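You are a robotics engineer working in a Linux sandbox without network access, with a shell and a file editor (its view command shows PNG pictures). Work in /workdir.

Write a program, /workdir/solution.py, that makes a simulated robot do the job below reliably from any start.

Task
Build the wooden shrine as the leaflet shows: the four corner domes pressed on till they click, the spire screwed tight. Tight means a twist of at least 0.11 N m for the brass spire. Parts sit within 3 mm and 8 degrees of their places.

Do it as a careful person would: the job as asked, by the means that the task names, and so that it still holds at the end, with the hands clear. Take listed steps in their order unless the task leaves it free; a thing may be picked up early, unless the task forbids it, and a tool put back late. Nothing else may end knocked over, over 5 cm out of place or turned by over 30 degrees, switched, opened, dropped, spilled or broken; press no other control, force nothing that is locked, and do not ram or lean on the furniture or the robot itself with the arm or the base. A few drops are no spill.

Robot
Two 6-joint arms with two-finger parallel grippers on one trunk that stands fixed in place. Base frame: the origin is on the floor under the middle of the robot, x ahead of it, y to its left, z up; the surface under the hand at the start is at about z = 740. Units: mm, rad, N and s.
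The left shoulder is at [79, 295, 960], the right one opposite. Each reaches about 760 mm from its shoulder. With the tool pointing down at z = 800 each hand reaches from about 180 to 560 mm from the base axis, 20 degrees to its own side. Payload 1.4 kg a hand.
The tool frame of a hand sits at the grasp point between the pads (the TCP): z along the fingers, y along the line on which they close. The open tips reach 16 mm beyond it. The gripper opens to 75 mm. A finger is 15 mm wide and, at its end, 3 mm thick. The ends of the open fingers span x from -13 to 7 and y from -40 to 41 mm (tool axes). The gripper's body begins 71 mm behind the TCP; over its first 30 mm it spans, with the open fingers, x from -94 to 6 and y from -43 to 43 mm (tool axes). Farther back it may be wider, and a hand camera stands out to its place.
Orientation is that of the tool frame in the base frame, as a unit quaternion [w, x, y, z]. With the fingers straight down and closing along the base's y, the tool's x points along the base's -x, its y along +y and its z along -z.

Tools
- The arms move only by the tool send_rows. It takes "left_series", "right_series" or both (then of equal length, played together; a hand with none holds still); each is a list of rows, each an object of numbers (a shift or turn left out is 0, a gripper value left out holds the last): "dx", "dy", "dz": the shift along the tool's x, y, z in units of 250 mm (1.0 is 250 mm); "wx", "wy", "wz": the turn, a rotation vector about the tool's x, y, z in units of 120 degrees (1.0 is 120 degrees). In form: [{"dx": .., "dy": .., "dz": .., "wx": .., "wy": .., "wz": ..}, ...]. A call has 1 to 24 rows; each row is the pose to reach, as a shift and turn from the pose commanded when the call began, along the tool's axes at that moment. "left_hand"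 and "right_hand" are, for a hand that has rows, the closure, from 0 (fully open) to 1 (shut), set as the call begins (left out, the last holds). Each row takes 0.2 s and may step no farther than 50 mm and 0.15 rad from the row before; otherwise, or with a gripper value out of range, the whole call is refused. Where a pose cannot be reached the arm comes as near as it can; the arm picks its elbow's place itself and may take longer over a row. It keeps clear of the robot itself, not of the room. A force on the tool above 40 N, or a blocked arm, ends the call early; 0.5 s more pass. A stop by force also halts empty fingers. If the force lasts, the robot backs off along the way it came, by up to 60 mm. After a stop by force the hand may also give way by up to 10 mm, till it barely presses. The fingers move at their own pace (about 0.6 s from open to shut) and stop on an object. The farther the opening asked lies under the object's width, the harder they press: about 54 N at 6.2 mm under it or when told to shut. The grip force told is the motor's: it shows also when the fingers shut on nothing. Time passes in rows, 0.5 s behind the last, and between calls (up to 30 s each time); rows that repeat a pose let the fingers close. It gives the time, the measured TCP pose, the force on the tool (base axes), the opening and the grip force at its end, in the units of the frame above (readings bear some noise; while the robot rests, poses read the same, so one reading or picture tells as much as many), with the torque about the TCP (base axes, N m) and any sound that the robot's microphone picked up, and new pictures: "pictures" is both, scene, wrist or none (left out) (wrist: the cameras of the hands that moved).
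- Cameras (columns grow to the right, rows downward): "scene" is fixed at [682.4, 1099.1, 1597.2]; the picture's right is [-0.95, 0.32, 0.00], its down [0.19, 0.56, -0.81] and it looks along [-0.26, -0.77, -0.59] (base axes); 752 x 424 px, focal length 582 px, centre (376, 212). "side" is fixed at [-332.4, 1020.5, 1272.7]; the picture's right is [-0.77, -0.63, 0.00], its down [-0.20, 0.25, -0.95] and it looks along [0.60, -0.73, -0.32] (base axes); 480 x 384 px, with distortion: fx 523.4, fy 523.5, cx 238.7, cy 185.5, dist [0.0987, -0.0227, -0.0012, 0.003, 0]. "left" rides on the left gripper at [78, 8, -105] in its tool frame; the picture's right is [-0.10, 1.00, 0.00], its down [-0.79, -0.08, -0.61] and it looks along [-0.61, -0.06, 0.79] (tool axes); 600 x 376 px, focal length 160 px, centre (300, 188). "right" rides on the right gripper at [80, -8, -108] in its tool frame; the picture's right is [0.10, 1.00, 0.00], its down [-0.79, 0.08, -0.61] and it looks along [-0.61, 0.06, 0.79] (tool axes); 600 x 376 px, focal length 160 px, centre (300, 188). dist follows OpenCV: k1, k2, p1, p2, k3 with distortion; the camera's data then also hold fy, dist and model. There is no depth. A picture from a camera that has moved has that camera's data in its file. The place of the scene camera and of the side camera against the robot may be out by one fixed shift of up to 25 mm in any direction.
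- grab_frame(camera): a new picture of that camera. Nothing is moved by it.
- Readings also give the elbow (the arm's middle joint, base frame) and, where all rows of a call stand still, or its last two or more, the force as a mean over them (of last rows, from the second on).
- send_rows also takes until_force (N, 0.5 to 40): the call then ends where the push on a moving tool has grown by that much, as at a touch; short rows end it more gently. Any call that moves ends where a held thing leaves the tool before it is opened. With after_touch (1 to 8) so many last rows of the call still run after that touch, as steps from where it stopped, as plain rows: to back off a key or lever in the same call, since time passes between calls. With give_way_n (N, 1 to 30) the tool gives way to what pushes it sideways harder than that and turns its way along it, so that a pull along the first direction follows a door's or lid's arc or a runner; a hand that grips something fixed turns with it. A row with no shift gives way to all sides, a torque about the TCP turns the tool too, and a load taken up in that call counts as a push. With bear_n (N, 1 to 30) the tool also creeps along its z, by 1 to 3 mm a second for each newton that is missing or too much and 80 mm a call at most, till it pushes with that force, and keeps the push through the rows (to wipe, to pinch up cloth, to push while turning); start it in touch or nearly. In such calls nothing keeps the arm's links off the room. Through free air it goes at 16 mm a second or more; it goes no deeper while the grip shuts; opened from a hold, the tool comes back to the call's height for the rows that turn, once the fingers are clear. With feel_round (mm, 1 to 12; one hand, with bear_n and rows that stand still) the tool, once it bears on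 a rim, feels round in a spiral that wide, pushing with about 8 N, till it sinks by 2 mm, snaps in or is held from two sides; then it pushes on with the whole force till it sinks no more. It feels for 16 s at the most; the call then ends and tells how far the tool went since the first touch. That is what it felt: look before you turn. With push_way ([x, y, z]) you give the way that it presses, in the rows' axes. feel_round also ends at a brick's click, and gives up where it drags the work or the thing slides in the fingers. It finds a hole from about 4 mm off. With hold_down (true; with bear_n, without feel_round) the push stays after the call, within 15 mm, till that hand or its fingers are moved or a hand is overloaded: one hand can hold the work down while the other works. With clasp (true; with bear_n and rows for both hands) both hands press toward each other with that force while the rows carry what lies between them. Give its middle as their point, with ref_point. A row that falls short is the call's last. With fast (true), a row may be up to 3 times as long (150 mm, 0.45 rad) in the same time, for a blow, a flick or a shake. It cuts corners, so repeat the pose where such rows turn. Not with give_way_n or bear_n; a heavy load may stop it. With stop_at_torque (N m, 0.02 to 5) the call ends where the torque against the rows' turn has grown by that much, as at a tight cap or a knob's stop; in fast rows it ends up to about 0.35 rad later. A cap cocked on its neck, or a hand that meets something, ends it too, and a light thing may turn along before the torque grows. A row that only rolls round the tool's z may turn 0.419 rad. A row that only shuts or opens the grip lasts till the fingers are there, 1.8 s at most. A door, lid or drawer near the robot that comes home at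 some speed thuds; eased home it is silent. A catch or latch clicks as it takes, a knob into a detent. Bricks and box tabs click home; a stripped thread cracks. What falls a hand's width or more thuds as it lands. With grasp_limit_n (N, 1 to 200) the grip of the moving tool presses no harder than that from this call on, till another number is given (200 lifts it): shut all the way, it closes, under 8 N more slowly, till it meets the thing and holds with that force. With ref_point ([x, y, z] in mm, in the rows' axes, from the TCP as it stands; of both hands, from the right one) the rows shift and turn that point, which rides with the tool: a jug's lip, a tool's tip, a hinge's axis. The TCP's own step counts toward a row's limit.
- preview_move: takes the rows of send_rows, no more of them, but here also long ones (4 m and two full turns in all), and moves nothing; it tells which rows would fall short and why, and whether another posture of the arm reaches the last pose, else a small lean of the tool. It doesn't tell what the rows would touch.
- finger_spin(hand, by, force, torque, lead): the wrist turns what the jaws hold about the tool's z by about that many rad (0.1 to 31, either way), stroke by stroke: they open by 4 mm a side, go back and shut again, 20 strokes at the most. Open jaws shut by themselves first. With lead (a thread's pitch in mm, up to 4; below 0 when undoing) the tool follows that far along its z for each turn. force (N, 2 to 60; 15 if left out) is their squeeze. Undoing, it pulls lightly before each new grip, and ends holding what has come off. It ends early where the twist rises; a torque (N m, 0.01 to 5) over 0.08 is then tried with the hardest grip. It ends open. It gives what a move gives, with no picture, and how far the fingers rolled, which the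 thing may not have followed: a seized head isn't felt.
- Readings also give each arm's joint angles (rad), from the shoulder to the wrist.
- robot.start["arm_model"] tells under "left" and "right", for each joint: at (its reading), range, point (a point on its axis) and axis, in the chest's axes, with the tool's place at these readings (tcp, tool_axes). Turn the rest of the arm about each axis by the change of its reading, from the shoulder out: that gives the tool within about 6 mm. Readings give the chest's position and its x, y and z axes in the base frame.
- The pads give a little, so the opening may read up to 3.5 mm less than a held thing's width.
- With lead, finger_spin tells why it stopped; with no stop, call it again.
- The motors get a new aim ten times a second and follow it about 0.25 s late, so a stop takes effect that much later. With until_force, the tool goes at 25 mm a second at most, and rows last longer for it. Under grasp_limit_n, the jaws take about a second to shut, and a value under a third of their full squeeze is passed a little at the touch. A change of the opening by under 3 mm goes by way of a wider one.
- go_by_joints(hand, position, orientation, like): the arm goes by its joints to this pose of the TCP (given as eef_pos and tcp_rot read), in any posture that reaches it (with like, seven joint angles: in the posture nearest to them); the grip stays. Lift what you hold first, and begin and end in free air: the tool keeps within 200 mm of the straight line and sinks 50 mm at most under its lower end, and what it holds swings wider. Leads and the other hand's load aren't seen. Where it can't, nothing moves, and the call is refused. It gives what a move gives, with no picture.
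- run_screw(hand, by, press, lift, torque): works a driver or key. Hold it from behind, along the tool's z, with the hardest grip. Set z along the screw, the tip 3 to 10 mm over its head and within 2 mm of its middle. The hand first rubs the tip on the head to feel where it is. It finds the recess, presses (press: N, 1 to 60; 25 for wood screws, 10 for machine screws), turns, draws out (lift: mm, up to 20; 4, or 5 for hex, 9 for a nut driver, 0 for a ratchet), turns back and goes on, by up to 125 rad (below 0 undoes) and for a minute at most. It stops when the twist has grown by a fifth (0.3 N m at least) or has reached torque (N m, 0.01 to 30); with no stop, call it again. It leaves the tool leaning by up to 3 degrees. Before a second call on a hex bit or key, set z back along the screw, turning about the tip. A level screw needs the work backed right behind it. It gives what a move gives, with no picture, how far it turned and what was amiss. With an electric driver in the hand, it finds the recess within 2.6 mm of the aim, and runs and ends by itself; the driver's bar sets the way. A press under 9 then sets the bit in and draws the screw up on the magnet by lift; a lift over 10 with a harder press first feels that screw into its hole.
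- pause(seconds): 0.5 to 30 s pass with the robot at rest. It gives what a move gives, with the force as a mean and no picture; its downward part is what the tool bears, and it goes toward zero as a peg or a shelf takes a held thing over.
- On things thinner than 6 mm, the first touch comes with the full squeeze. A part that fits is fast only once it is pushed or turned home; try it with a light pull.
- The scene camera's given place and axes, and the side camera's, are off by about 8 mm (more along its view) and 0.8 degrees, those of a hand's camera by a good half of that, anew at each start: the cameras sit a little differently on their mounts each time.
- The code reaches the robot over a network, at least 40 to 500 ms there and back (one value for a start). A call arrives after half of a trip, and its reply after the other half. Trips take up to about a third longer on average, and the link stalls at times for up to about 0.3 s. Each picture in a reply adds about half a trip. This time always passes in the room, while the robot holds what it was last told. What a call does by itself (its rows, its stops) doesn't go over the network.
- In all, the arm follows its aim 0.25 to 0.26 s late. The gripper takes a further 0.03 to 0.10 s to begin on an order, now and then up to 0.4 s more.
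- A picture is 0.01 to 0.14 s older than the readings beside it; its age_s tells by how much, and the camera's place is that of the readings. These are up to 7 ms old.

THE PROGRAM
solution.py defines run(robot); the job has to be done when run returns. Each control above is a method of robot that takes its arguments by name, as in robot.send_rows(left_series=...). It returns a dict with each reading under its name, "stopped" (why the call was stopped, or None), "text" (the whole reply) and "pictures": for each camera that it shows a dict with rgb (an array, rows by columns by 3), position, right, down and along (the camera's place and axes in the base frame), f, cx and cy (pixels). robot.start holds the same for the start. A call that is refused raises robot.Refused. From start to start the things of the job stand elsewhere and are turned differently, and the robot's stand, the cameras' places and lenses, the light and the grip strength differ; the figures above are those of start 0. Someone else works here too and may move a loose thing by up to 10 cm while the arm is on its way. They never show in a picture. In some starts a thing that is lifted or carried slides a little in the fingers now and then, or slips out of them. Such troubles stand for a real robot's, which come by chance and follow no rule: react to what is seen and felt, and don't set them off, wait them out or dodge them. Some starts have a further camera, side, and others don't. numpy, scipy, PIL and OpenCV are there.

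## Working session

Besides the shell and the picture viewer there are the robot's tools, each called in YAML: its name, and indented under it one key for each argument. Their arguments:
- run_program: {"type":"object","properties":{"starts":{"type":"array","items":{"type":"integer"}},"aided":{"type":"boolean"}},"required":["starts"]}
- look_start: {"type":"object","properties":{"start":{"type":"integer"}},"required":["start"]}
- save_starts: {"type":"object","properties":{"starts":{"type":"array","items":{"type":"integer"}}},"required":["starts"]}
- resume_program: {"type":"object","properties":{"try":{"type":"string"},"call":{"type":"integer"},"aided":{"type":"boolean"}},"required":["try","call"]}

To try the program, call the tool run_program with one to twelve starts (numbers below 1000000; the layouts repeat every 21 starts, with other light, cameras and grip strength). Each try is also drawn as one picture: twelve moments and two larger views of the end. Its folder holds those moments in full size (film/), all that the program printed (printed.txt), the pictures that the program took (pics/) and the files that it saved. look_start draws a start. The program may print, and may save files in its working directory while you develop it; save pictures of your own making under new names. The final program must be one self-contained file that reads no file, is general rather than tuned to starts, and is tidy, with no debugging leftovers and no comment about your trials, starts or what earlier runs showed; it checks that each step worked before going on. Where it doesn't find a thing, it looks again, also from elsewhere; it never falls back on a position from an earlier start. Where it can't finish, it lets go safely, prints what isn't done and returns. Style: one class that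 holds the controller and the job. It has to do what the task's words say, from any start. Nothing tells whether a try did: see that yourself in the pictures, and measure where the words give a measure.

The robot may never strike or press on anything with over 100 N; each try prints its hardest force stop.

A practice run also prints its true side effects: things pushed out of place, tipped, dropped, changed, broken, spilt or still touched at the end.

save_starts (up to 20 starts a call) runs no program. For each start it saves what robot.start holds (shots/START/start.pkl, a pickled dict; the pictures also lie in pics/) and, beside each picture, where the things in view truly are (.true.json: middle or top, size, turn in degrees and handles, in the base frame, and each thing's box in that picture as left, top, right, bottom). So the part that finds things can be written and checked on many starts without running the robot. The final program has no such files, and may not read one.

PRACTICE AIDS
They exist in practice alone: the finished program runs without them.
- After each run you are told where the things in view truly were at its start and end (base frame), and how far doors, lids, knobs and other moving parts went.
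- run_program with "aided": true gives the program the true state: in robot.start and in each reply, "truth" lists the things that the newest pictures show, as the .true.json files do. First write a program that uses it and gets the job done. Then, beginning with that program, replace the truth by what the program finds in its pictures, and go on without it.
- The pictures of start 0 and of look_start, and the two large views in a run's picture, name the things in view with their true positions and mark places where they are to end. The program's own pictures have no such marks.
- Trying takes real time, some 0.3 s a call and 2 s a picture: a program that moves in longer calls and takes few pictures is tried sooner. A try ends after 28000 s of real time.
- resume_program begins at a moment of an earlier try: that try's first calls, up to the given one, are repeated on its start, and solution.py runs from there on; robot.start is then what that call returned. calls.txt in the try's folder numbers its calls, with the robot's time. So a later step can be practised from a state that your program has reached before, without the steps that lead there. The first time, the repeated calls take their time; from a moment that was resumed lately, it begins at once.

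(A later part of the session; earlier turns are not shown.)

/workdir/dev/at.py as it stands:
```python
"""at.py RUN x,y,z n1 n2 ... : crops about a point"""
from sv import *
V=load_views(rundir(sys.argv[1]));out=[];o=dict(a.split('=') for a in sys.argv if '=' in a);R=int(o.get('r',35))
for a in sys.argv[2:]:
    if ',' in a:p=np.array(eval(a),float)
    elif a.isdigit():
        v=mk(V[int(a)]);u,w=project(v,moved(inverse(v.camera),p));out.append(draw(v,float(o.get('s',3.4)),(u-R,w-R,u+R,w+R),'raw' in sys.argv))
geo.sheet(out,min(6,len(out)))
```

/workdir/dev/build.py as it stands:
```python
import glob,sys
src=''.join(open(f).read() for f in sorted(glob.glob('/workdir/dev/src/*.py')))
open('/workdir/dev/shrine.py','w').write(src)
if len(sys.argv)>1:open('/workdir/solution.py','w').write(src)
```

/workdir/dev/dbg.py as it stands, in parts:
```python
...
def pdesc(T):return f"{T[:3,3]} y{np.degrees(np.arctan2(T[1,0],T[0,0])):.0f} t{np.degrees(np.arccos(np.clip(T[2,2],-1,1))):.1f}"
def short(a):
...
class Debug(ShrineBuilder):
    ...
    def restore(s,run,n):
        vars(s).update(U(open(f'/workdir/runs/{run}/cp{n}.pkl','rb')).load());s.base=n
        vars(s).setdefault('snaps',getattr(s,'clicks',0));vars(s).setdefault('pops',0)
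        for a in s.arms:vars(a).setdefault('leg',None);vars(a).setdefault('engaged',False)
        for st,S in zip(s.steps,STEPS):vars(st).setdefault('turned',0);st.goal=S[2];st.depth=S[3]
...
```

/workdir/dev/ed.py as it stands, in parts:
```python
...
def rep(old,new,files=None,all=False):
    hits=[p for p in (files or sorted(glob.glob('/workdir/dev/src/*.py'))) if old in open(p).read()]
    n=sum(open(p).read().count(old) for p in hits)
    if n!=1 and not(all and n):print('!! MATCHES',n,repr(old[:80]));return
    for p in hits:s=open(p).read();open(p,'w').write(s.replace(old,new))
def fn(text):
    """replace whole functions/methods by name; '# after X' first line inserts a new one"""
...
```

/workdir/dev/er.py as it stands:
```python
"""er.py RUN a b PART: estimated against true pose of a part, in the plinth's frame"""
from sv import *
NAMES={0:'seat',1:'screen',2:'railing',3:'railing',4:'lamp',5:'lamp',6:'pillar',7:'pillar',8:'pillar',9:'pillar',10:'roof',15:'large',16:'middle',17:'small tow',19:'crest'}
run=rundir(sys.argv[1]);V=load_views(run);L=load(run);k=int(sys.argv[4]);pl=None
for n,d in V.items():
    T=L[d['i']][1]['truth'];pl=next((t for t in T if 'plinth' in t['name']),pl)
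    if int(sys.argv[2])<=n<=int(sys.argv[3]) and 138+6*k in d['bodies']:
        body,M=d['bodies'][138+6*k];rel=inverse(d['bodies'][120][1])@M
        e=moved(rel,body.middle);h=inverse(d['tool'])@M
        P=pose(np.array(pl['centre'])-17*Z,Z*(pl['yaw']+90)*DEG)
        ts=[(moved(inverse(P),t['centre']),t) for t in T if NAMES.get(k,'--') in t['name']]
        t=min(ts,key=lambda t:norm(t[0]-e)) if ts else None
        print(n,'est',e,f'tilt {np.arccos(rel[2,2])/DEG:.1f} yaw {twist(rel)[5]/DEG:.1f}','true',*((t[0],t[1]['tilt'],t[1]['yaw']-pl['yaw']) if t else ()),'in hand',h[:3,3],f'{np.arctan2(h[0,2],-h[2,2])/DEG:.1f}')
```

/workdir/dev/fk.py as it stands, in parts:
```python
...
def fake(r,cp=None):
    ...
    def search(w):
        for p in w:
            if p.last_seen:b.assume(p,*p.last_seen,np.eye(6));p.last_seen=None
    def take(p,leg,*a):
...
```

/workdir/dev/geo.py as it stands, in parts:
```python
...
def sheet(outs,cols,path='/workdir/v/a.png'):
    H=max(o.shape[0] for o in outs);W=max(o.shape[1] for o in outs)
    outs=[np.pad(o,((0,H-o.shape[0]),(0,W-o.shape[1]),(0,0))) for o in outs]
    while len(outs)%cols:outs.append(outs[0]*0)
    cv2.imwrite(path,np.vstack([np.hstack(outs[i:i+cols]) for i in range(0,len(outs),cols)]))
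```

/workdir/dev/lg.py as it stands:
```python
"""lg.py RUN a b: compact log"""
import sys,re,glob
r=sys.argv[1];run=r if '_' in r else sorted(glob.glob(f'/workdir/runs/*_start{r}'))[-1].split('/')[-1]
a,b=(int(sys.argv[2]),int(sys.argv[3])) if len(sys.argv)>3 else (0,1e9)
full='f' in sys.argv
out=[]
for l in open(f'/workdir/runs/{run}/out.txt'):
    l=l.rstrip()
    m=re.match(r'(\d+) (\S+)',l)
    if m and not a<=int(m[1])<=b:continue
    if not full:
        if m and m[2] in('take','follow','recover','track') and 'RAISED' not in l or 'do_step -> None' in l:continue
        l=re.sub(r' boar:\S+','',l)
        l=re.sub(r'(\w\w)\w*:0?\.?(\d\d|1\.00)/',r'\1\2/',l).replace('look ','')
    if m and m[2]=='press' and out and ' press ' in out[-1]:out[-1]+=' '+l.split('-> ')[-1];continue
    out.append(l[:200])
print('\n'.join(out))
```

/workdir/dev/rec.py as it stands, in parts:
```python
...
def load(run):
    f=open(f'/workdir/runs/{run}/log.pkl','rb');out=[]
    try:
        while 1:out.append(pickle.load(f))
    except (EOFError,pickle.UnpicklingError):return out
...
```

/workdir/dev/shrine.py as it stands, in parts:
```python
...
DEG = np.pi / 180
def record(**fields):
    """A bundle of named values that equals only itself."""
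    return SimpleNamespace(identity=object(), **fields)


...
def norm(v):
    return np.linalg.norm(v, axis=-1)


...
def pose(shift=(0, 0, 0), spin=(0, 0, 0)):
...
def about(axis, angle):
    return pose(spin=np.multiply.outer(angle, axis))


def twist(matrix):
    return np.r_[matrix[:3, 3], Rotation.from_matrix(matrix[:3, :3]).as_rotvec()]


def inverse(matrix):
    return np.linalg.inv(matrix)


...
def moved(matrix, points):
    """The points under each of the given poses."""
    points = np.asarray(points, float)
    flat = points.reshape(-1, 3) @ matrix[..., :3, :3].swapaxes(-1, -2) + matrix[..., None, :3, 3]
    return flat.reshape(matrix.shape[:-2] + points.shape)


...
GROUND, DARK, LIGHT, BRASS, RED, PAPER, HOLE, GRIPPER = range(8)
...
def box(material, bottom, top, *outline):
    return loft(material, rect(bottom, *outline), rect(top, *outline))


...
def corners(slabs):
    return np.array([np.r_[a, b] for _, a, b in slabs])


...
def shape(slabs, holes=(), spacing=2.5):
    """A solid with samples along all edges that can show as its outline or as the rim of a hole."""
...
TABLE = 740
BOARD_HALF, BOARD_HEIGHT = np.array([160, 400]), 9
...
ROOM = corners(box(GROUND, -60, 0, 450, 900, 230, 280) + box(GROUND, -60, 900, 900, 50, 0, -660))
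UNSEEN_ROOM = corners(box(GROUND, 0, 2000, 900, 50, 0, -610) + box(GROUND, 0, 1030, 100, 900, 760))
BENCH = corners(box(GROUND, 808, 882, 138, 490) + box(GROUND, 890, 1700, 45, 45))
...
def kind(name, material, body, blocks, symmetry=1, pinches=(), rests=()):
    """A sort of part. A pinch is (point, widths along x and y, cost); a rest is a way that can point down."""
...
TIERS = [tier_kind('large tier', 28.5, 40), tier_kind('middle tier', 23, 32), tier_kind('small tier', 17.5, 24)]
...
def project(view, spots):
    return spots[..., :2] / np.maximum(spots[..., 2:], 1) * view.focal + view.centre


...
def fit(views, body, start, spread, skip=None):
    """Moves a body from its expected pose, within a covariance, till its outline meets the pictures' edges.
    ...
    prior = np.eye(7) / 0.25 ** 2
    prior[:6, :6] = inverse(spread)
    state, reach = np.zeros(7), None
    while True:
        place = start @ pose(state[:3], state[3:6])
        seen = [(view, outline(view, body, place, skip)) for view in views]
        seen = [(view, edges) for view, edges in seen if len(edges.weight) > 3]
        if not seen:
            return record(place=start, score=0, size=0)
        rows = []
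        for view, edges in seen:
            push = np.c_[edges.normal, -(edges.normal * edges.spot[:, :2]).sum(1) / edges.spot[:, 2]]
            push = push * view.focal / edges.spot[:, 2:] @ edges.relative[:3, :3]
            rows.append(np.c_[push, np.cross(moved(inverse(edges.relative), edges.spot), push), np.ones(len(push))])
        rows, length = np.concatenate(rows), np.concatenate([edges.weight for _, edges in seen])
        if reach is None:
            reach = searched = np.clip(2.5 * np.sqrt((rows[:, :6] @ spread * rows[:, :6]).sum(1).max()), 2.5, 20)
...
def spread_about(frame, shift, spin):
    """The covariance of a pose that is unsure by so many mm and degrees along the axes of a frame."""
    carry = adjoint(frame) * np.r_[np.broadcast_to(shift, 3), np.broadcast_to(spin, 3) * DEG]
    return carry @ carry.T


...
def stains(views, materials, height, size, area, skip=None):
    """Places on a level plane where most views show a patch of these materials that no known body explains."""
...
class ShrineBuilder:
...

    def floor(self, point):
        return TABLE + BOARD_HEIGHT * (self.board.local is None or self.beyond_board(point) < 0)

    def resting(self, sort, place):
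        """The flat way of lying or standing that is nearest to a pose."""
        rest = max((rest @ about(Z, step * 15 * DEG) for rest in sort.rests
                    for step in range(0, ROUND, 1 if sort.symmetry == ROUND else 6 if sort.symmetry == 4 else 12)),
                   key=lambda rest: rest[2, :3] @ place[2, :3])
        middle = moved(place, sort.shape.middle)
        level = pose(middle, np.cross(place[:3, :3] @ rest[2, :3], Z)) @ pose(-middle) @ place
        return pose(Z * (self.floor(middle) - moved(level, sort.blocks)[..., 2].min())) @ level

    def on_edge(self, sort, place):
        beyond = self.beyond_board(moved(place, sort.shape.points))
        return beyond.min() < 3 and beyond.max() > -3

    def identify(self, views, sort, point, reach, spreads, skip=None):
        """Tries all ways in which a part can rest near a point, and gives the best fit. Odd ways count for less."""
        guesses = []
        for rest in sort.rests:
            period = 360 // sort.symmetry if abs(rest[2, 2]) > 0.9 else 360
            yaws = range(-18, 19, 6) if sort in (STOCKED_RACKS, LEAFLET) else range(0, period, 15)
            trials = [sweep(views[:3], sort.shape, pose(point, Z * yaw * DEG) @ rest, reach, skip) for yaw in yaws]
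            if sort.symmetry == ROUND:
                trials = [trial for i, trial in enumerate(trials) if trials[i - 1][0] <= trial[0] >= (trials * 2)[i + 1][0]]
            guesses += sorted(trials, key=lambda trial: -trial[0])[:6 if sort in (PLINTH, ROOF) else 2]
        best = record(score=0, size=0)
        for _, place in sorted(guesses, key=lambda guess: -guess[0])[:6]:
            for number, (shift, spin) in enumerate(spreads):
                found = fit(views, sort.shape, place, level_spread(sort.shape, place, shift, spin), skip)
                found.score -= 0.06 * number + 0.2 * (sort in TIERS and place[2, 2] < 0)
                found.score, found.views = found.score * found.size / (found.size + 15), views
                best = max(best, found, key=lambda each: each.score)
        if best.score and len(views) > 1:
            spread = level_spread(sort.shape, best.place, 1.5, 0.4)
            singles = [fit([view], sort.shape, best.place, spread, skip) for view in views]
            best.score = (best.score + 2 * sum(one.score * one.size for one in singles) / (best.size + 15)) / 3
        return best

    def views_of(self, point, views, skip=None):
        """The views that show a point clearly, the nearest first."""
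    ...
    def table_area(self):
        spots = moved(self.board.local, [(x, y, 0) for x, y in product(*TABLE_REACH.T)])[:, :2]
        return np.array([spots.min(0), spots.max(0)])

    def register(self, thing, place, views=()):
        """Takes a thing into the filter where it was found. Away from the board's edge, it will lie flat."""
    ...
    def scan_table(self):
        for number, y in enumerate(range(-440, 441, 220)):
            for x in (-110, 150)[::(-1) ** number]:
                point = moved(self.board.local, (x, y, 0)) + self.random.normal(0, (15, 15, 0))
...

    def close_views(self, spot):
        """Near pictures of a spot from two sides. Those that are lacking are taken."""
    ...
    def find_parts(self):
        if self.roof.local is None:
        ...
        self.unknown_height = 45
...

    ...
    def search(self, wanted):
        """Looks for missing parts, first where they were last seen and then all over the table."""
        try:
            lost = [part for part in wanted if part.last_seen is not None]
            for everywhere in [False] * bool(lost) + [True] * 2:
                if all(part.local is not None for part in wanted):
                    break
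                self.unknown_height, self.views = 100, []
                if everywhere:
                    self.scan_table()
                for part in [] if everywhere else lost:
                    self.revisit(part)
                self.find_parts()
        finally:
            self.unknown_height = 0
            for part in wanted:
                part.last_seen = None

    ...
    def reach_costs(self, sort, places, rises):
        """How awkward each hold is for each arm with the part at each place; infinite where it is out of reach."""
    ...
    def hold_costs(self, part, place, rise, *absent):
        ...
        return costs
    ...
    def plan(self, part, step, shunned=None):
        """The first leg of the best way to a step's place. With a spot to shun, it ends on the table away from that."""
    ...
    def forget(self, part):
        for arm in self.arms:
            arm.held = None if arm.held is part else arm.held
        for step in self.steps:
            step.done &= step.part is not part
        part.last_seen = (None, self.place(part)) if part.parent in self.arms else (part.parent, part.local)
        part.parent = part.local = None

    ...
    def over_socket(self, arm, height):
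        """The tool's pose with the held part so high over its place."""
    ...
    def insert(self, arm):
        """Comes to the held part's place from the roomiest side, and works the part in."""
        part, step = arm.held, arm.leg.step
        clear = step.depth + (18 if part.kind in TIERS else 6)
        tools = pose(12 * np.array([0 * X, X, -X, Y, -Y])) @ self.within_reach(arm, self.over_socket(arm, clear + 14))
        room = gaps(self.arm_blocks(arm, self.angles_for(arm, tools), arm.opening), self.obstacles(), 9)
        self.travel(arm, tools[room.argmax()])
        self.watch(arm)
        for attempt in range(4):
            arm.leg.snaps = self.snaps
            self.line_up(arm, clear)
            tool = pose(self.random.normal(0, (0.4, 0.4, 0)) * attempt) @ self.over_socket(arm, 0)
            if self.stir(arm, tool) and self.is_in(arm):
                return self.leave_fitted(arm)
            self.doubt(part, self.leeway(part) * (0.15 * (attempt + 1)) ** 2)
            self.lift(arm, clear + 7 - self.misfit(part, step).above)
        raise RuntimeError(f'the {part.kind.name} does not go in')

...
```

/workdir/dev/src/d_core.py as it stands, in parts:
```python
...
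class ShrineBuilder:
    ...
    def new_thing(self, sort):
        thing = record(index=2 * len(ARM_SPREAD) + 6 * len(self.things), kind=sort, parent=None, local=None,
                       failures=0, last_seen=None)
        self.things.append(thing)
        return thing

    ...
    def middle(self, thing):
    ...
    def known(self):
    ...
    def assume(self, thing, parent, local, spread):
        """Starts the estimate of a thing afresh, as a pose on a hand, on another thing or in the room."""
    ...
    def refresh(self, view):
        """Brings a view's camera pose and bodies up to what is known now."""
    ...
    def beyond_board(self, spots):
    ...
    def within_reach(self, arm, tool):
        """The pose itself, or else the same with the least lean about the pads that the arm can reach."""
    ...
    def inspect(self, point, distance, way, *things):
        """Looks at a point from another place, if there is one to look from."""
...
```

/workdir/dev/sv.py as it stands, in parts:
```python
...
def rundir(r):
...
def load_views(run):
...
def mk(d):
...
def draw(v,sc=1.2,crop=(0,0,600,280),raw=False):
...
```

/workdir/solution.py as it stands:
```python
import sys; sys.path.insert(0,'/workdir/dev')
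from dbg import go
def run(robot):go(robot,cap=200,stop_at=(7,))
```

```bash
cd /workdir/dev; python3 sm.py 027; python3 fin.py 027
```

```text
22: T248 T248 se0 ba0 ra1 ra0 la1 + [258 lamp is not in fingers.] [392 lamp is not where it was.] [459 459 FAIL out of time] T898
25: T241 T241 se1 ba2 ra1 ra1 [221 lamp is out of reach.] [254 lamp is out of reach.] [313 pillar cannot be lined up.] pi0 [338 338 FAIL stop] T594
26: T259 + T323 [146 stopped in row 2 (right hand): held thing left tool; command] [147 seat is not in fingers.] se0 ba3 ra1 ra1 la1 la1 pi0 [407 407 FAIL stop] T616
22 5
25 5 back s(-3,-1,0 t4 y0)
26 7
```

```bash
cd /workdir/dev; python3 lg.py 22 225 459 | grep -v " [lr] pl\S* ro\S*$\| [lr]$\|above" | cut -c1-125; echo; python3 lg.py 25 215 260 | grep -v " [lr] pl\S* ro\S*$\| [lr]$\|above" | cut -c1-125 | head -8; grep "register lamp" ../runs/02[67]_start25/out.txt | cut -c9-100
```

```text
225 l pl74/0.2/0.0 ro83/0.0/0.0 la83/1.4/6.6
226 r pl80/1.6/0.1 ro93/0.1/0.0 la84/1.1/5.1
230 l pl71/0.2/0.1 ro83/0.0/0.0 la86/0.5/0.5
231 r pl76/0.2/0.0 ro95/0.1/0.0 la89/0.6/0.2
231 == step 5 lamp cpu 119 clock 446.60
231 plan lamp5 -> None
231 plan pillar9 -> <right w22 c22.0 last=False [317.8 -67.3 760. ] y-87 t90.0 lean30>
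234 r pl83/1.5/0.2 pi80/1.8/1.1
236 r pl00/0.0/0.0 pi79/1.1/0.3
240 r pl00/0.0/0.0 pi79/0.5/0.3
242 r pl83/0.1/0.0 ro00/0.0/0.0 pi77/0.1/0.3
248 register pillar9 [317.3 -67.2 760. ] y98 t90.0 -> None
249 r pl77/1.1/0.2 ro00/0.0/0.0 pi71/0.7/0.5
249 lay_aside pillar9 -> None
249 plan lamp5 -> <right w21 c9.0 last=True [-66. -58.  27.] y45 t0.0 lean50>
252 r pl64/0.2/0.0 la77/0.8/0.5
254 r pl81/1.0/0.2 la75/1.4/0.4
258 RAISED the lamp is not in the fingers.
262 r pl00/0.0/0.0
264 r pl78/1.3/0.1
266 r pl80/0.6/0.1
268 r pl00/0.0/0.0
268 identify [v268 v264 v262 v266] lamp [ 673.6 -464.4  740. ] -> <0.70 279 [ 652.4 -476.5  737.5] y0 t0.3>
272 r pl74/0.3/0.0
294 identify [v292 v294 v279 v281] lamp [253.4 165.3 740. ] -> <0.44 427 [253.3 177.5 720.6] y-6 t7.8>
297 r pl77/0.7/0.1
299 r pl00/0.0/0.0
299 identify [v299 v297 v272 v277] lamp [ 678.4 -464.7  740. ] -> <0.34 120 [ 650.1 -478.   749.5] y28 t87.8>
324 identify [v322 v324 v309 v301] lamp [252.9 164.9 740. ] -> <0.48 387 [251.8 177.6 719.7] y2 t3.8>
327 r pl85/1.1/0.1
329 identify [v327 v303 v314] lamp [ 672.9 -460.1  740. ] -> <0.65 132 [ 649.3 -476.9  740.2] y-0 t0.2>
333 r pl66/0.7/0.1
354 identify [v352 v354 v341 v331] lamp [257.7 174.5 740. ] -> <0.41 465 [252.8 176.2 721.2] y-6 t8.8>
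357 r pl70/0.2/0.0
359 identify [v357 v359 v333 v335] lamp [ 677.7 -470.5  740. ] -> <0.62 192 [ 651.4 -476.6  739.4] y-6 t0.2>
363 r pl60/0.5/0.0
368 r pl72/0.5/0.1
385 identify [v383 v385 v370 v361] lamp [248.2 159.7 740. ] -> <0.51 389 [253.8 178.9 720.7] y-11 t7.5>
388 r pl65/0.2/0.0
390 identify [v390 v388 v363 v370] lamp [ 678.2 -470.3  740. ] -> <0.67 190 [ 651.4 -477.2  739.2] y-2 t0.8>
390 register lamp5 [253.8 178.9 720.7] y-11 t7.5 -> None
390 plan lamp5 -> <right w21 c6.0 last=True [-66. -58.  27.] y0 t0.0 lean20>
392 r pl00/0.0/0.0 ro88/0.8/0.0 la26/0.0/0.0
392 RAISED the lamp is not where it was.
401 identify [v399 v401 v397 v395] lamp [248.2 180.  740. ] -> <0.50 527 [254.1 180.7 720.5] y1 t8.6>
406 r pl66/0.5/0.1
427 identify [v425 v427 v412 v414] lamp [252.6 164.4 740. ] -> <0.39 503 [249.6 179.4 777.5] y-173 t179.5>
430 r pl79/0.7/0.1
432 r pl00/0.0/0.0
432 identify [v432 v430 v406 v417] lamp [ 672.6 -465.6  740. ] -> <0.69 232 [ 650.2 -476.8  740. ] y3 t0.3>
436 r pl61/0.5/0.1
458 identify [v456 v458 v443 v445] lamp [253.1 164.7 740. ] -> <0.42 478 [253.4 178.5 719.6] y-7 t7.6>
459 FAIL out of time
459 == end cpu 159 clock 898.40

215 l pl66/0.3/0.1 ro00/0.0/0.0 ra58/1.1/0.4
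216 r pl76/1.1/0.2 ro76/0.3/0.0 ra80/0.1/0.1
220 l pl67/0.4/0.0 ro00/0.0/0.0 ra68/0.1/0.8
221 r pl79/0.4/0.0 ro86/0.2/0.0 ra85/0.1/0.4
221 == step 4 lamp cpu 109 clock 409.60
221 plan lamp5 -> None
221 RAISED the lamp is out of reach.
226 r pl81/1.2/0.1
026_start25/out.txt:105 register lamp4 [ 626.3 -279.3  740.6] y0 t0.4 -> None
026_start25/out.txt:105 register lamp5 [ 461.5 -394.5  750.9] y2 t0.1 -> None
027_start25/out.txt:94 register lamp4 [ 458.4 -395.8  750.2] y-5 t0.2 -> None
027_start25/out.txt:94 register lamp5 [ 624.  -280.   775.7] y-175 t179.9 -> None
```

```bash
cd /workdir/dev; python3 tr.py 22 253 258 lamp | cut -c1-170;  grep "identify.*lamp" ../runs/027_start22/out.txt | head -12| grep " -4[0-9][0-9]" | cut -c1-120; grep "identify.*lamp" ../runs/027_start25/out.txt | grep "6[0-9][0-9]\.. *-2"| cut -c1-120; python3 - <<'E'
from sv import *
import json
for r in('027_start22','027_start25'):
    L=load(r);print([t for t in L[0][1]['truth'] if 'lamp' in t['name']][1])
E
python3 at.py 22 651,-476,758 252 254 262 264 266 268 s=3 r=38
```

```text
253 4 [ 639.8 -479.6  785.2] [ 0.2  0.5 -3.2] lag [ 0.   0.5 -0.3 -0.1 -0.  -0.3] F [-11.2   5.2   3. ]  [ 650. -473.  758.    0.]
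255 1 [ 644.8 -475.3  779.8] [ 0.9 -0.3 -2.4] lag [ 0.1  0.7 -0.9  0.4 -0.2  0. ] F [-6.9  2.7  0.6]  [ 650. -473.  758.    0.]
256 2 [ 645.9 -475.8  780.5] [-0.2  0.2 -3.1] lag [ 0.1  0.5 -0.4  0.2 -0.3 -0.2] F [ 0.4 -0.5  1.1]  [ 651. -474.  759.    0.]
257 3 [ 642.6 -474.3  796.2] [ 4.6 -2.5 11.8] lag [-0.1 -1.  -0.1 -0.6  0.1  0.2] F [ 1.4 -0.4 -2.8]  [ 647. -472.  773.    2.]
258 1 [ 644.6 -476.1  801. ] [ 3.9 -1.2 10. ] lag [-0.  -0.8 -0.2 -0.4  0.2 -0.1] F [ 5.  -3.3 -2.3]  [ 649. -473.  759.    1.]
86 identify [v86 v84 v36 v47] lamp [ 667.7 -465.9  740. ] -> <0.69 280 [ 650.3 -477.4  740.5] y-4 t0.4>
96 identify [v84 v96 v94 v36] lamp [ 637.7 -485.9  740. ] -> <0.72 320 [ 652.1 -477.2  739.4] y2 t0.1>
268 identify [v268 v264 v262 v266] lamp [ 673.6 -464.4  740. ] -> <0.70 279 [ 652.4 -476.5  737.5] y0 t0.3>
299 identify [v299 v297 v272 v277] lamp [ 678.4 -464.7  740. ] -> <0.34 120 [ 650.1 -478.   749.5] y28 t87.8>
329 identify [v327 v303 v314] lamp [ 672.9 -460.1  740. ] -> <0.65 132 [ 649.3 -476.9  740.2] y-0 t0.2>
94 identify [v94 v92 v38 v36] lamp [ 641.5 -287.5  740. ] -> <0.61 257 [ 624.  -280.   775.7] y-175 t179.9>
{'name': 'small shrine lamp', 'centre': [650.0, -473.0, 758.0], 'size': [21.0, 21.0, 37.0], 'yaw': -6.0, 'tilt': 0, 'foot_top_z': [740.0, 777.0]}
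{'name': 'small shrine lamp', 'centre': [622.0, -278.0, 758.0], 'size': [21.0, 21.0, 37.0], 'yaw': 105.0, 'tilt': 0, 'foot_top_z': [740.0, 777.0]}
```

View /workdir/v/a.png

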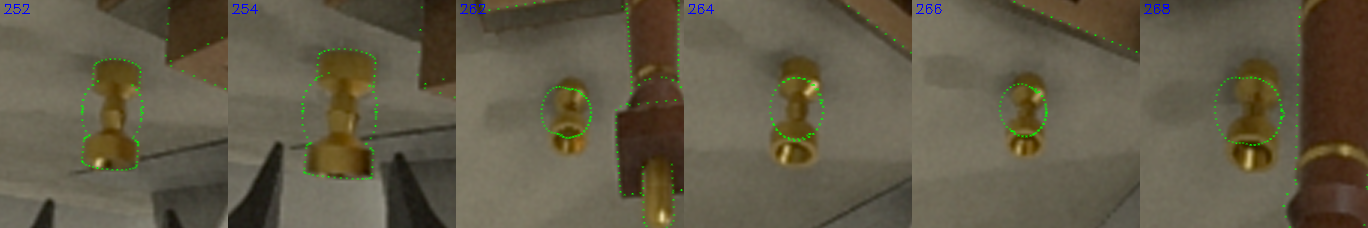

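```bash
cd /workdir/dev; python3 lg.py 22 60 110 | grep "register \(dome\|spire\|lamp\)\|identify.*\(dome\|spire\|lamp\)" | sed 's/identify \[[^]]*\]//' | awk '/register/{print;next}{k=$1;a[k]=a[k]" "$2" "$0}END{}' | cut -c1-80; python3 - <<'E'
import re
rows={}
for l in open('/workdir/runs/027_start22/out.txt'):
    m=re.match(r'(\d+) identify \[.*?\] (lamp|dome|spire) \[(.*?)\] -> <(\S+) (\d+) \[(.*?)\] y\S+ t(\d+)',l)
    if m and int(m[1])<110:rows.setdefault(' '.join(m[3].split()[:2]),[]).append(f"{m[2][0]}{m[4][1:]}@{','.join(x.split('.')[0] for x in m[6].split())}t{m[7]}")
for k,v in rows.items():print(k,*v)
E
python3 sl.py 027 | cut -c1-150; cat > wv.py <<'E'
"""wv.py RUN a b: first side view of each leg"""
from sv import *
out=[]
for r in sys.argv[1].split(','):
  V=load_views(rundir(r));seen=set()
  for n,d in V.items():
    h=d.get('held')
    if h and h[0]!=d['arm'] and h not in seen and int(sys.argv[2])<=n<=int(sys.argv[3]):
        seen.add(h);v=mk(d);body,pl=v.bodies[h[1]];u,w=project(v,moved(inverse(v.camera)@pl,body.middle));R=max(45,body.radius*1.7)
        out.append(cv2.resize(draw(v,100/R,(u-R,w-R,u+R,w+R)),(200,200)))
geo.sheet(out,7)
E
python3 wv.py 26,25 0 999
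```

```text
96 register dome11 [306.5 -21.  748.4] y5 t0.2 -> None
96 register lamp4 [ 435.1 -230.8  748.7] y2 t0.3 -> None
96 register lamp5 [ 652.1 -477.2  739.4] y2 t0.1 -> None
96 register dome12 [248.4 122.9 739.1] y-1 t0.0 -> None
96 register spire18 [544.8 248.  748.3] y2 t0.5 -> None
96 register dome13 [ 264.8 -285.3  757.4] y9 t124.1 -> None
96 register dome14 [ 644.4 -482.1  751.3] y-121 t126.6 -> None
547.7 249.1 l.30@543,248,784t179 d.46@539,247,766t124 s.70@544,248,748t0
307.7 -20.9 l.39@307,-30,783t161 d.74@306,-21,748t0 s.46@307,-20,747t0
432.7 -230.9 l.72@435,-230,748t0 d.36@428,-231,761t139 s.33@436,-228,758t8
257.7 -290.9 l.41@246,-286,781t162 d.69@264,-285,757t124 s.46@256,-286,736t0
667.7 -465.9 l.69@650,-477,740t0 d.40@672,-466,753t103 s.44@664,-468,761t117
252.7 124.1 l.28@248,121,777t179 d.70@248,122,739t0 s.45@248,122,734t1
637.7 -485.9 l.72@652,-477,739t0 d.55@644,-482,751t126 s.37@668,-466,760t117
027_start22 20
027_start25 28
027_start26 38
```

View /workdir/v/a.png

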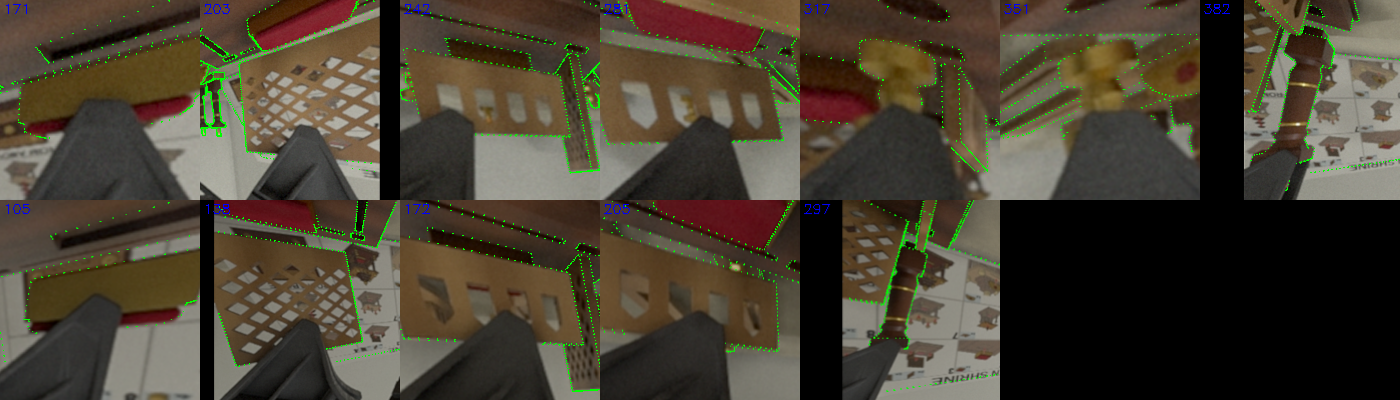

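```bash
cd /workdir/dev; python3 lg.py 25 285 335 | cut -c1-110 | grep -v above; cat > sl.py <<'E'
"""sl.py NNN [starts]: errors of the estimate of held parts against the truth, in the plinth's frame; in-hand jumps"""
from sv import *
NAMES={0:'seat',1:'screen',2:'railing',3:'railing',4:'lamp',5:'lamp',6:'pillar',7:'pillar',8:'pillar',9:'pillar',10:'roof',15:'large',16:'middle',17:'small tow',19:'crest'}
for run in sorted(glob.glob(f'/workdir/runs/{sys.argv[1]}_*')):
    run=run.split('/')[-1]
    if len(sys.argv)>2 and run.split('start')[1] not in sys.argv[2:]:continue
    V=load_views(run);L=load(run);pl=None;o=[];prev=None
    for n,d in V.items():
        T=L[d['i']][1]['truth'];pl=next((t for t in T if 'plinth' in t['name']),pl)
        if not d['held'] or d['held'][1]<138:prev=None;continue
        if d['held'][0]!=d['arm']:continue
        k=(d['held'][1]-138)//6
        body,M=d['bodies'][138+6*k];rel=inverse(d['bodies'][120][1])@M;e=moved(rel,body.middle);h=inverse(d['tool'])@M
        if prev is not None:
            ch=twist(pose(-PAD)@h@inverse(prev)@pose(PAD))
            if norm(ch[:3])>2.5 or norm(ch[3:])>5*DEG:o.append(f'{n}{STEPS[k][0].name[:4]}<{norm(ch[:3]):.0f}mm {norm(ch[3:])/DEG:.0f}d>')
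        P=pose(np.array(pl['centre'])-17*Z,Z*(pl['yaw']+90)*DEG)
        ts=[(moved(inverse(P),t['centre']),t) for t in T if NAMES.get(k,'--') in t['name']]
        if ts and prev is not None:
            t=min(ts,key=lambda t:norm(t[0]-e));dt=t[1]['tilt']-np.arccos(rel[2,2]*.99999)/DEG
            if (norm(t[0]-e)>3.2 or abs(dt)>4) and norm(e[:2])<110:o.append(f'{n}{STEPS[k][0].name[:4]}:'+'%.0f,%.0f,%.0f/%.0f'%(*(t[0]-e),dt))
        prev=h
    print(run[9:],*o[:14])
E
python3 sl.py 027
```

```text
286 r pl81/0.8/0.1
286 plan pillar6 -> <right w22 c8.9 last=True [63. 58. 22.] y90 t0.0 lean50>
288 r pl78/0.5/0.0 ro00/0.0/0.0 pi78/0.8/0.8
290 r pl83/1.6/0.2 ro00/0.0/0.0 pi77/0.3/0.1
294 r pl91/1.1/0.1 ro00/0.0/0.0 pi79/1.2/0.6
297 l pl71/0.3/0.1 ro73/0.8/0.1 pi68/3.1/0.7
298 r pl84/0.8/0.1 ro48/0.3/0.0 pi74/1.2/0.8
302 l pl71/0.3/0.0 ro75/0.2/0.0 pi63/1.0/0.8
303 r pl68/1.9/0.1 ro41/0.5/0.1 pi79/0.8/0.6
307 l pl59/0.5/0.0 ro73/0.2/0.0 pi66/0.9/0.6
308 r pl69/1.1/0.1 ro38/0.0/0.0 pi79/0.7/0.6
312 l pl67/0.3/0.1 ro74/0.2/0.0 pi68/0.5/0.5
313 r pl63/1.2/0.1 ro40/0.1/0.0 pi65/0.3/0.2
313 RAISED the pillar cannot be lined up.
318 l pl81/1.0/0.2 ro84/0.5/0.1 pi65/0.7/0.1
320 r pl85/2.6/0.3 ro52/0.5/0.0 pi77/0.2/0.2
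323 l pl71/0.1/0.0 ro83/0.2/0.0 pi56/1.7/1.3
324 r pl91/0.4/0.1 ro42/0.1/0.0 pi77/0.5/0.4
328 l pl72/0.1/0.0 ro85/0.1/0.0 pi64/1.2/0.7
329 r pl88/1.3/0.1 ro40/0.0/0.0 pi67/0.1/0.1
331 stir pillar True -0.5,1.4,17.7 -0.3,2.6,8.8 0.7,0.5,-1.1
332 l pl72/0.2/0.0 ro83/0.1/0.0 pi60/0.2/0.7
333 r pl84/1.1/0.1 ro43/0.4/0.0 pi75/0.5/0.3
22
25
26 204back<5mm 2d> 291rail<3mm 0d>
```

```bash
cd /workdir/dev; python3 tr.py 25 295 327 | cut -c1-120 | head -14; python3 er.py 25 297 329 6 | cut -c1-90 | awk 'NR%2==0'; python3 - <<'E'
from sv import *
L=load('027_start25')
import collections
for r in('027_start25','027_start26','027_start22'):
  c=collections.Counter()
  for i,(a,x) in enumerate(load(r)):
    for l in x['text'].splitlines():
        if i and not any(l.startswith(k) for k in('left','right','clock','chest','heard')):c[re.sub(r'[-\d.]+','#',l)[:110] if (re:=__import__('re')) else 0]+=1
  print(c.most_common(6))
E
```

```text
295 12 [573.1  -9.8 931.2] [0.3 3.7 2.3] lag [ 0.3  0.3 -0.9  0.1  0.3  0.1] F [-2.9 -1.3 -1.3] 
296 10 [440.2 149.2 903.2] [-0.5 -2.8 -2.3] lag [-0.4  0.4 -0.1 -0.1  0.   0.5] F [ 5.6 -2.3  0.4] 
299 2 [567.4  -6.8 917.9] [-8.1  5.3  3.3] lag [ 0.5 -0.4 -0.1  1.2  1.  -0.6] F [-1.  -1.2 -2.1] 
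300 1 [566.3  -6.2 918. ] [-11.8   7.7   4.5] lag [ 0.6  0.1 -1.2  2.6  2.1 -0.8] F [-8.1 -4.6 -2.6] 
301 1 [566.2  -6.  920. ] [-15.7   9.4  -0.2] lag [ 0.7  0.4 -0.7  2.6  2.6 -1.3] F [12.4  2.1  2.1] 
304 1 [565.3  -5.8 918.9] [-20.5  11.4   3.6] lag [ 0.9 -0.1 -0.5  3.2  3.3 -1.8] F [-8.7 -3.9 -3.4] 
305 1 [565.6  -4.8 920.9] [-20.5  12.6   0.6] lag [ 1.   0.3 -0.7  3.1  3.4 -1.9] F [5.7 1.  1.9] 
306 1 [565.5  -4.5 920.3] [-23.1  12.5  -2.4] lag [ 1.1  0.2  0.   2.9  3.4 -2.2] F [ 5.  -1.4 -0.7] 
309 1 [555.7   2.2 916.3] [-15.3   6.6   1.1] lag [ 0.5  0.1 -0.6  2.8  2.4 -1.3] F [-9.4 -3.7 -2.4] 
310 1 [555.8   1.6 921.4] [-9.4  3.3  1.3] lag [ 0.1  0.1 -0.5  1.9  2.  -0.7] F [ 0.5  0.2 -2.6] 
311 1 [556.1   0.7 919.7] [-7.9  1.1 -3. ] lag [ 0.   0.4 -0.2  1.7  1.4 -0.5] F [-5.7 -2.4 -0.9] 
314 2 [556.    0.7 920.1] [-7.8  1.1 -3.4] lag [ 0.   0.4 -0.2  1.6  1.4 -0.5] F [ 1.3 -0.9 -0.1] 
315 10 [ 299.5  374.  1086.2] [-0.8 -0.2  1.5] lag [ 0.2 -0.  -0.4  0.4 -0.3 -0.3] F [ 1.  -0.3 -0.3] 
316 2 [569.7  -5.2 932.9] [1.1 1.  0.8] lag [ 0.  -0.3  0.7 -1.1  0.1 -0.2] F [-6.8 -1.  -3.8] 
298 est [ 77.4  54.1 125.8] tilt 0.3 yaw 89.0 true [ 78.1  52.9 126. ] 1 89.0 in hand [97.
303 est [ 73.1  55.3 114.1] tilt 1.8 yaw 89.4 true [ 73.7  54.  114. ] 2 89.0 in hand [98.
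308 est [ 72.7  56.6 115.1] tilt 1.9 yaw 89.3 true [ 73.3  55.9 116. ] 2 89.0 in hand [98.
313 est [ 58.1  61.7 114.7] tilt 0.7 yaw 90.4 true [ 57.9  60.6 115. ] 1 90.0 in hand [98.
320 est [ 71.4  59.9 126.6] tilt 0.6 yaw 90.1 true [ 71.6  58.6 127. ] 1 90.0 in hand [97.
324 est [ 65.2  55.9 112.7] tilt 0.8 yaw 89.8 true [ 65.3  55.1 113. ] 0 90.0 in hand [98.
329 est [ 62.5  58.4 113.7] tilt 0.7 yaw 90.1 true [ 61.9  56.4 115. ] 0 90.0 in hand [97.
[('taken', 147)]
[('taken', 156), ('stopped in row # (right hand): the held thing left the tool; the commanded pose is now the measured one', 1)]
[('taken', 197)]
```

```bash
cd /workdir/dev; cat > tmp.py <<'E'
from ed import *
fn('''
    def floor(self, point):
        return TABLE + BOARD_HEIGHT * (self.board.local is None or self.beyond_board(point) < 0)

    def decks(self):
        """The tops of the plinth and the roof, on which a fallen part may land too: their poses and half sizes."""
        return [(self.place(thing) @ pose(Z * top), half) for thing, top, half in
                ((self.plinth, 34, (84, 82)), (self.roof, 12, (67, 78))) if thing.local is not None]

    def support(self, point):
        """The height of whatever a small part at this point lies on."""
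        return max([self.floor(point)] + [deck[2, 3] for deck, half in self.decks() if point[2] > deck[2, 3]
                                          and (np.abs(moved(inverse(deck), point)[:2]) < half).all()])
@@
# after close_views
    def patches(self, materials, size):
        """Patches of these materials that nothing known explains, on the table and then on the decks."""
        views = [self.refresh(view) for view in self.views]
        yield stains(views, materials, TABLE + 20, size, self.table_area())
        for deck, _ in self.decks():
            spots = stains(views, materials[-1:], deck[2, 3] + 14, size, deck[:2, 3] + [[-130], [130]])
            yield [spot for spot in spots if self.support(spot) == deck[2, 3]]
@@
    def find_small(self, materials, size):
        """Looks closely at unexplained patches of these materials till the missing parts are matched to them."""
        wanted = [part for part in self.parts if part.kind.material in materials]
        spreads = [((4, 4, 1), (0.5, 0.5, 8)), ((4, 4, 5), (9, 9, 8))]
        sightings = []

        def missing():
            return {part.kind.name: part for part in wanted if part.local is None}

        def vacant(point):
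            return all(norm(self.middle(part) - point) > 22 for part in self.parts if part.local is not None)

        def accept(needed):
            for found, sort in sorted(sightings, key=lambda sighting: -sighting[0].score):
                if found.score > needed and sort.name in missing() and vacant(moved(found.place, sort.shape.middle)):
                    self.register(missing()[sort.name], found.place, found.views)

        for spots in self.patches(materials, size) if missing() else ():
            for spot in filter(vacant, spots[:2 * sum(part.local is None for part in wanted) + 2]):
                views, point = self.close_views(spot), np.r_[spot[:2], self.support(spot)]
                for part in missing().values():
                    reach = max(size / 2, 0.6 * part.kind.shape.radius)
                    sightings.append((self.identify(views, part.kind, point, reach, spreads), part.kind))
                accept(0.66)
                if not missing():
                    return
        accept(0.5)
@@
    def revisit(self, part):
        """Looks from two sides at the place where a part last was, and sees whether it is still in its socket."""
        parent, local = part.last_seen
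        body, place = part.kind.shape, self.place(parent) @ local
        self.unknown_height = max(self.unknown_height, moved(place, body.points)[:, 2].max() - TABLE)
        for side in (0.7, -0.7):
            self.inspect(moved(place, body.middle), 240, (-0.6, side, 1))
        spread = spread_about(np.eye(4), 1.2, 1.5)
        scores = [fit([view], body, self.place(parent) @ local, spread).score for view in self.views[-2:]]
        if parent and sum(scores) > 1.05:
            self.assume(part, parent, local, spread)
''')
rep("        return pose(Z * (self.floor(middle) - moved(level, sort.blocks)[..., 2].min())) @ level",
"        height = self.floor(middle) if sort.shape.radius > 100 else self.support(middle)\n        return pose(Z * (height - moved(level, sort.blocks)[..., 2].min())) @ level")
rep("found.score -= 0.06 * number + 0.2 * (sort in TIERS and place[2, 2] < 0)",
    "found.score -= 0.06 * number + 0.15 * (place[2, 2] < -0.9) + 0.01 * np.clip(found.surprise - 12, 0, 20)")
rep("return record(place=start, score=0, size=0)","return record(place=start, score=0, size=0, surprise=0)")
rep("part.last_seen = (None, self.place(part)) if part.parent in self.arms else (part.parent, part.local)",
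    "part.last_seen = part.parent.leg.source if part.parent in self.arms else (part.parent, part.local)")
rep("""        tools = pose(12 * np.array([0 * X, X, -X, Y, -Y])) @ self.within_reach(arm, self.over_socket(arm, clear + 14))
""","""        sides = pose([0 * X, *moved(about(Z, np.arange(8) * 45 * DEG), 15 * X)])
        tools = sides @ self.within_reach(arm, self.over_socket(arm, clear + 14))
""")
E
python3 tmp.py; python3 build.py; python3 - <<'E'
from fk import *
print([(k.name,round(k.shape.radius)) for k in KINDS.values()])
E
grep "register.*tier" ../runs/026_start40/out.txt; python3 fk.py 40 v | grep -v "look\|above\|stir" | tail -32 | cut -c1-140 | head -12; cat t2.py | head -30
```

```text
[('board', 159), ('leaflet', 259), ('plinth', 125), ('roof', 111), ('pillar', 75), ('seat', 35), ('crest', 34), ('back screen', 72), ('railing', 41), ('lamp', 21), ('dome', 19), ('spire', 24), ('board', 176), ('large tier', 49), ('middle tier', 40), ('small tier', 30)]
71 register middle tier16 [383.3 236.6 750.9] y86 t0.1 -> None
71 register small tier17 [640.3 349.2 740.4] y11 t0.8 -> None
71 register large tier15 [461.6 441.4 751.6] y53 t0.3 -> None
167 == step 10 roof cpu 40 clock 327.00
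167 plan roof10 -> <left w12 c6.1 last=True [ 16.   0. 149.] y0 t0.0 lean40>
185 == step 11 dome cpu 41 clock 357.00
185 plan dome13 -> <left w23 c6.5 last=True [47. 58. 12.] y60 t0.0 lean30>
199 == step 12 dome cpu 42 clock 384.40
199 plan dome11 -> <right w23 c6.8 last=True [ 47. -58.  12.] y-60 t0.0 lean40>
213 == step 13 dome cpu 43 clock 411.20
213 plan dome12 -> <right w23 c19.4 last=False [ 309.8 -277.5  762.9] y-91 t103.0 lean27>
225 register dome12 [ 309.8 -278.5  764.4] y-91 t103.0 -> None
225 plan dome14 -> <left w23 c6.3 last=True [-47.  58.  12.] y45 t0.0 lean20>
239 == step 14 dome cpu 52 clock 460.20
239 plan dome12 -> <right w23 c9.6 last=True [-47. -58.  12.] y0 t0.0 lean80>
from sv import *
b=rebuild(sys.argv[1],None,9999);b.out=io.StringIO();start=b.plinth.local;print(pdesc(start),pdesc(b.board.local),pdesc(b.leaflet.local))
save=[(p.parent,p.local) for p in b.parts]
def rehearse(place):
    b.plinth.local=place;o={}
    for p,(a,l) in zip(b.parts,save):p.parent,p.local=a,(l if a is not None else None)
    for p,st in zip(b.parts,b.steps):
        T=b.place(st.base)@st.goal
        places=np.array([T]+([b.place(p)] if p.local is not None else []));rises=[st.rise,20][:len(places)]
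        c=b.reach_costs(p.kind,places,rises)
        if p.local is None:c[:,:,(T@p.kind.holds)[:,2,2]>-.72]=np.inf
        if p.kind.symmetry<ROUND:
            for k in range(len(places)):b.add_crowding(c[k],p,places[k],rises[k])
        o[p.kind.name[:3]]=max(o.get(p.kind.name[:3],0),by_family(p.kind,c).sum(0).min())
        p.parent,p.local=st.base,st.goal
    return o
for dx,dy,yaw in eval(sys.argv[2]):
    t=time.time();o=rehearse(pose((dx,dy,0))@start@about(Z,yaw*DEG));print(dx,dy,yaw,*[f'{k}:{v:.0f}' for k,v in o.items() if v>2.5],f'{time.time()-t:.1f}s')
```

```bash
cd /workdir/dev; cat > tmp.py <<'E'
from ed import *
fn('''
    def revisit(self, part, parent, local):
        """Looks from two sides at a place where a part last was, and sees whether it stands in a socket there."""
        body, spread = part.kind.shape, spread_about(np.eye(4), 1.2, 1.5)
        for side in (0.7, -0.7):
            self.inspect(moved(self.place(parent) @ local, body.middle), 240, (-0.6, side, 1))
        if parent and sum(fit([view], body, self.place(parent) @ local, spread).score for view in self.views[-2:]) > 1.05:
            self.assume(part, parent, local, spread)
@@
    def search(self, wanted):
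        """Looks for missing parts, first where they last were and then all over the table."""
        try:
            for everywhere in [False] * any(part.haunts for part in wanted) + [True] * 2:
                if all(part.local is not None for part in wanted):
                    break
                self.unknown_height, self.views = 100, []
                if everywhere:
                    self.scan_table()
                for part in wanted:
                    for haunt in part.haunts:
                        if part.local is None:
                            self.revisit(part, *haunt)
                self.find_parts()
        finally:
            self.unknown_height = 0
            for part in wanted:
                part.haunts = []
@@
    def forget(self, part):
        leg = part.parent.leg if part.parent in self.arms else None
        part.haunts = [leg.source, (leg.step and leg.step.base, leg.goal)] if leg else [(part.parent, part.local)]
        part.parent = part.local = None
        for arm in self.arms:
            arm.held = None if arm.held is part else arm.held
        for step in self.steps:
            step.done &= step.part is not part
@@
    def obstacles(self, *skipped):
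        blocks = [BENCH] + [moved(self.place(thing), thing.kind.blocks) for thing in self.known()
                            if thing not in skipped and thing.parent not in self.arms]
        blocks += [moved(self.place(parent) @ local, part.kind.blocks) for part in self.parts for parent, local in part.haunts]
        blocks.append(UNSEEN_ROOM if self.leaflet.local is None else moved(self.board.local, ROOM))
        if self.unknown_height:
            blocks.append(corners(box(GROUND, 0, TABLE + self.unknown_height, 400, 900, 600)))
        return np.concatenate(blocks)
''')
rep("last_seen=None)","haunts=[])")
rep("if part.last_seen is not None]\n                if lost","if part.haunts]\n                if lost")
rep("""                    return
        accept(0.5)""","""                    return
            accept(0.55)
        accept(0.5)""")
rep("if p.last_seen:b.assume(p,*p.last_seen,np.eye(6));p.last_seen=None","if p.haunts:b.assume(p,*p.haunts[0],np.eye(6));p.haunts=[]",['/workdir/dev/fk.py'])
rep("        for a in s.arms:vars(a)","        for t in s.things:vars(t).setdefault('haunts',[])\n        for a in s.arms:vars(a)",['/workdir/dev/dbg.py'])
E
python3 tmp.py; grep -n last_seen src/*; python3 build.py; python3 fk.py 40 v > o1; grep -v "look\|above\|stir" o1 | grep -A12 "step 15" | cut -c1-140 | head -16
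```

```text
253 == step 15 large tier cpu 73 clock 488.80
253 plan large tier15 -> <left w57 c7.1 last=True [-0.  0. 12.] y0 t0.0 lean50>
272 == step 16 middle tier cpu 74 clock 524.20
272 plan middle tier16 -> None
272 plan_rake middle tier16 -> None
272 plan middle tier16 -> None
272 plan_rake middle tier16 -> None
272 plan middle tier16 -> None
272 plan_rake middle tier16 -> None
272 plan middle tier16 -> None
272 plan_rake middle tier16 -> None
272 plan middle tier16 -> None
272 plan_rake middle tier16 -> None
```

```bash
cd /workdir/dev; cat > tmp.py <<'E'
from fk import *
b=fake('026_start40')
for i in range(16):
    st=b.steps[i];p=b.parts[i];b.assume(p,st.base,st.goal,np.eye(6))
print(pdesc(b.plinth.local),pdesc(b.leaflet.local))
for i in (16,17,18,19):
    p,st=b.parts[i],b.steps[i];T=b.place(st.base)@st.goal
    print(p.kind.name,b.hold_costs(p,b.place(p),20).min(1),b.reach_costs(p.kind,T[None],st.depth+6)[0].min(1),b.hold_costs(p,T,st.depth+6).min(1))
    for c,TT in((b.hold_costs(p,b.place(p),20),b.place(p)),(b.hold_costs(p,T,st.depth+6),T)):
        if i==16:print([(a,int(p.kind.widths[h]),int(moved(p.kind.holds[h],PAD)[1]),round(np.arccos(-(TT@p.kind.holds[h])[2,2]*.9999)/DEG),round(c[a,h])) for a,h in np.argwhere(c<12).tolist()][:30])
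    print(short(b.plan(p,st)))
    b.assume(p,st.base,st.goal,np.eye(6))
E
python3 tmp.py; grep -A9 "step 15" o1 | cut -c1-140
```

```text
[472.1  44.3 748.7] y0 t0.2 [637.1  48.4 743.6] y-1 t4.6
middle tier [inf inf] [0.4 0.6] [1.  1.2]
[]
[(0, 64, 0, 30, 1), (0, 64, 0, 40, 1), (0, 64, 0, 50, 1), (0, 64, 0, 60, 1), (0, 64, 0, 70, 1), (0, 64, 0, 80, 2), (0, 46, 0, 40, 8), (0, 46, 0, 30, 4), (0, 46, 0, 20, 6), (0, 46, 0, 40, 2), (0, 46, 0, 50, 1), (0, 46, 0, 60, 1), (0, 46, 0, 70, 2), (0, 46, 0, 80, 3), (0, 46, 15, 40, 5), (0, 46, 16, 30, 4), (0, 46, 16, 20, 5), (0, 46, 16, 40, 3), (0, 46, 16, 50, 2), (0, 46, 16, 60, 2), (0, 46, 15, 70, 3), (0, 46, 16, 80, 5), (0, 46, -16, 30, 8), (0, 46, -16, 40, 3), (0, 46, -16, 50, 2), (0, 46, -16, 60, 2), (0, 46, -16, 70, 3), (0, 46, -16, 80, 4), (1, 64, 0, 40, 3), (1, 64, 0, 50, 1)]
None
small tier [0.8 inf] [0.4 0.6] [1.  1.2]
<left w48 c6.8 last=True [ 0. -0. 52.] y0 t0.0 lean40>
spire [0.4 inf] [0.3 0.5] [0.7 0.8]
<left w26 c6.4 last=True [-0.  0. 75.] y30 t0.0 lean40>
crest [inf 0.6] [0.3 0.4] [0.9 1.1]
<right w5 c6.8 last=True [-54.   0.   4.] y0 t0.0 lean40>
253 == step 15 large tier cpu 73 clock 488.80
253 plan large tier15 -> <left w57 c7.1 last=True [-0.  0. 12.] y0 t0.0 lean50>
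269 stir large tier True 0.1,0.1,63.0 -0.5,0.3,52.7 -1.7,1.5,39.6 -1.8,1.5,26.6 -1.8,1.5,14.9 -2.1,1.6,1.0
269 above 1.0 False
272 above 0.0 True
272 == step 16 middle tier cpu 74 clock 524.20
272 plan middle tier16 -> None
272 plan_rake middle tier16 -> None
272 plan middle tier16 -> None
272 plan_rake middle tier16 -> None
```

```bash
cd /workdir/dev; cat > tmp.py <<'E'
from fk import *
b=fake('026_start40');p=b.parts[16];print(pdesc(p.local),pdesc(b.board.local))
print([(short(t),pdesc(b.place(t))) for t in b.known() if norm(b.middle(t)-b.middle(p))<130])
print(b.reach_costs(p.kind,p.local[None],20)[0].min(1))
print([t for t in load('026_start40')[0][1]['truth'] if 'middle' in t['name']])
E
python3 tmp.py
```

```text
[383.5 235.7 742.9] y92 t16.6 [443.7  44.5 739.4] y0 t0.2
[('dome14', '[295.9 289.2 749.7] y-0 t2.1'), ('middle tier16', '[383.5 235.7 742.9] y92 t16.6')]
[0.1 1.4]
[{'name': 'middle tower tier', 'centre': [393.0, 232.0, 759.0], 'size': [64.0, 46.0, 20.0], 'yaw': -4.0, 'tilt': 0, 'foot_top_z': [749.0, 769.0]}]
```

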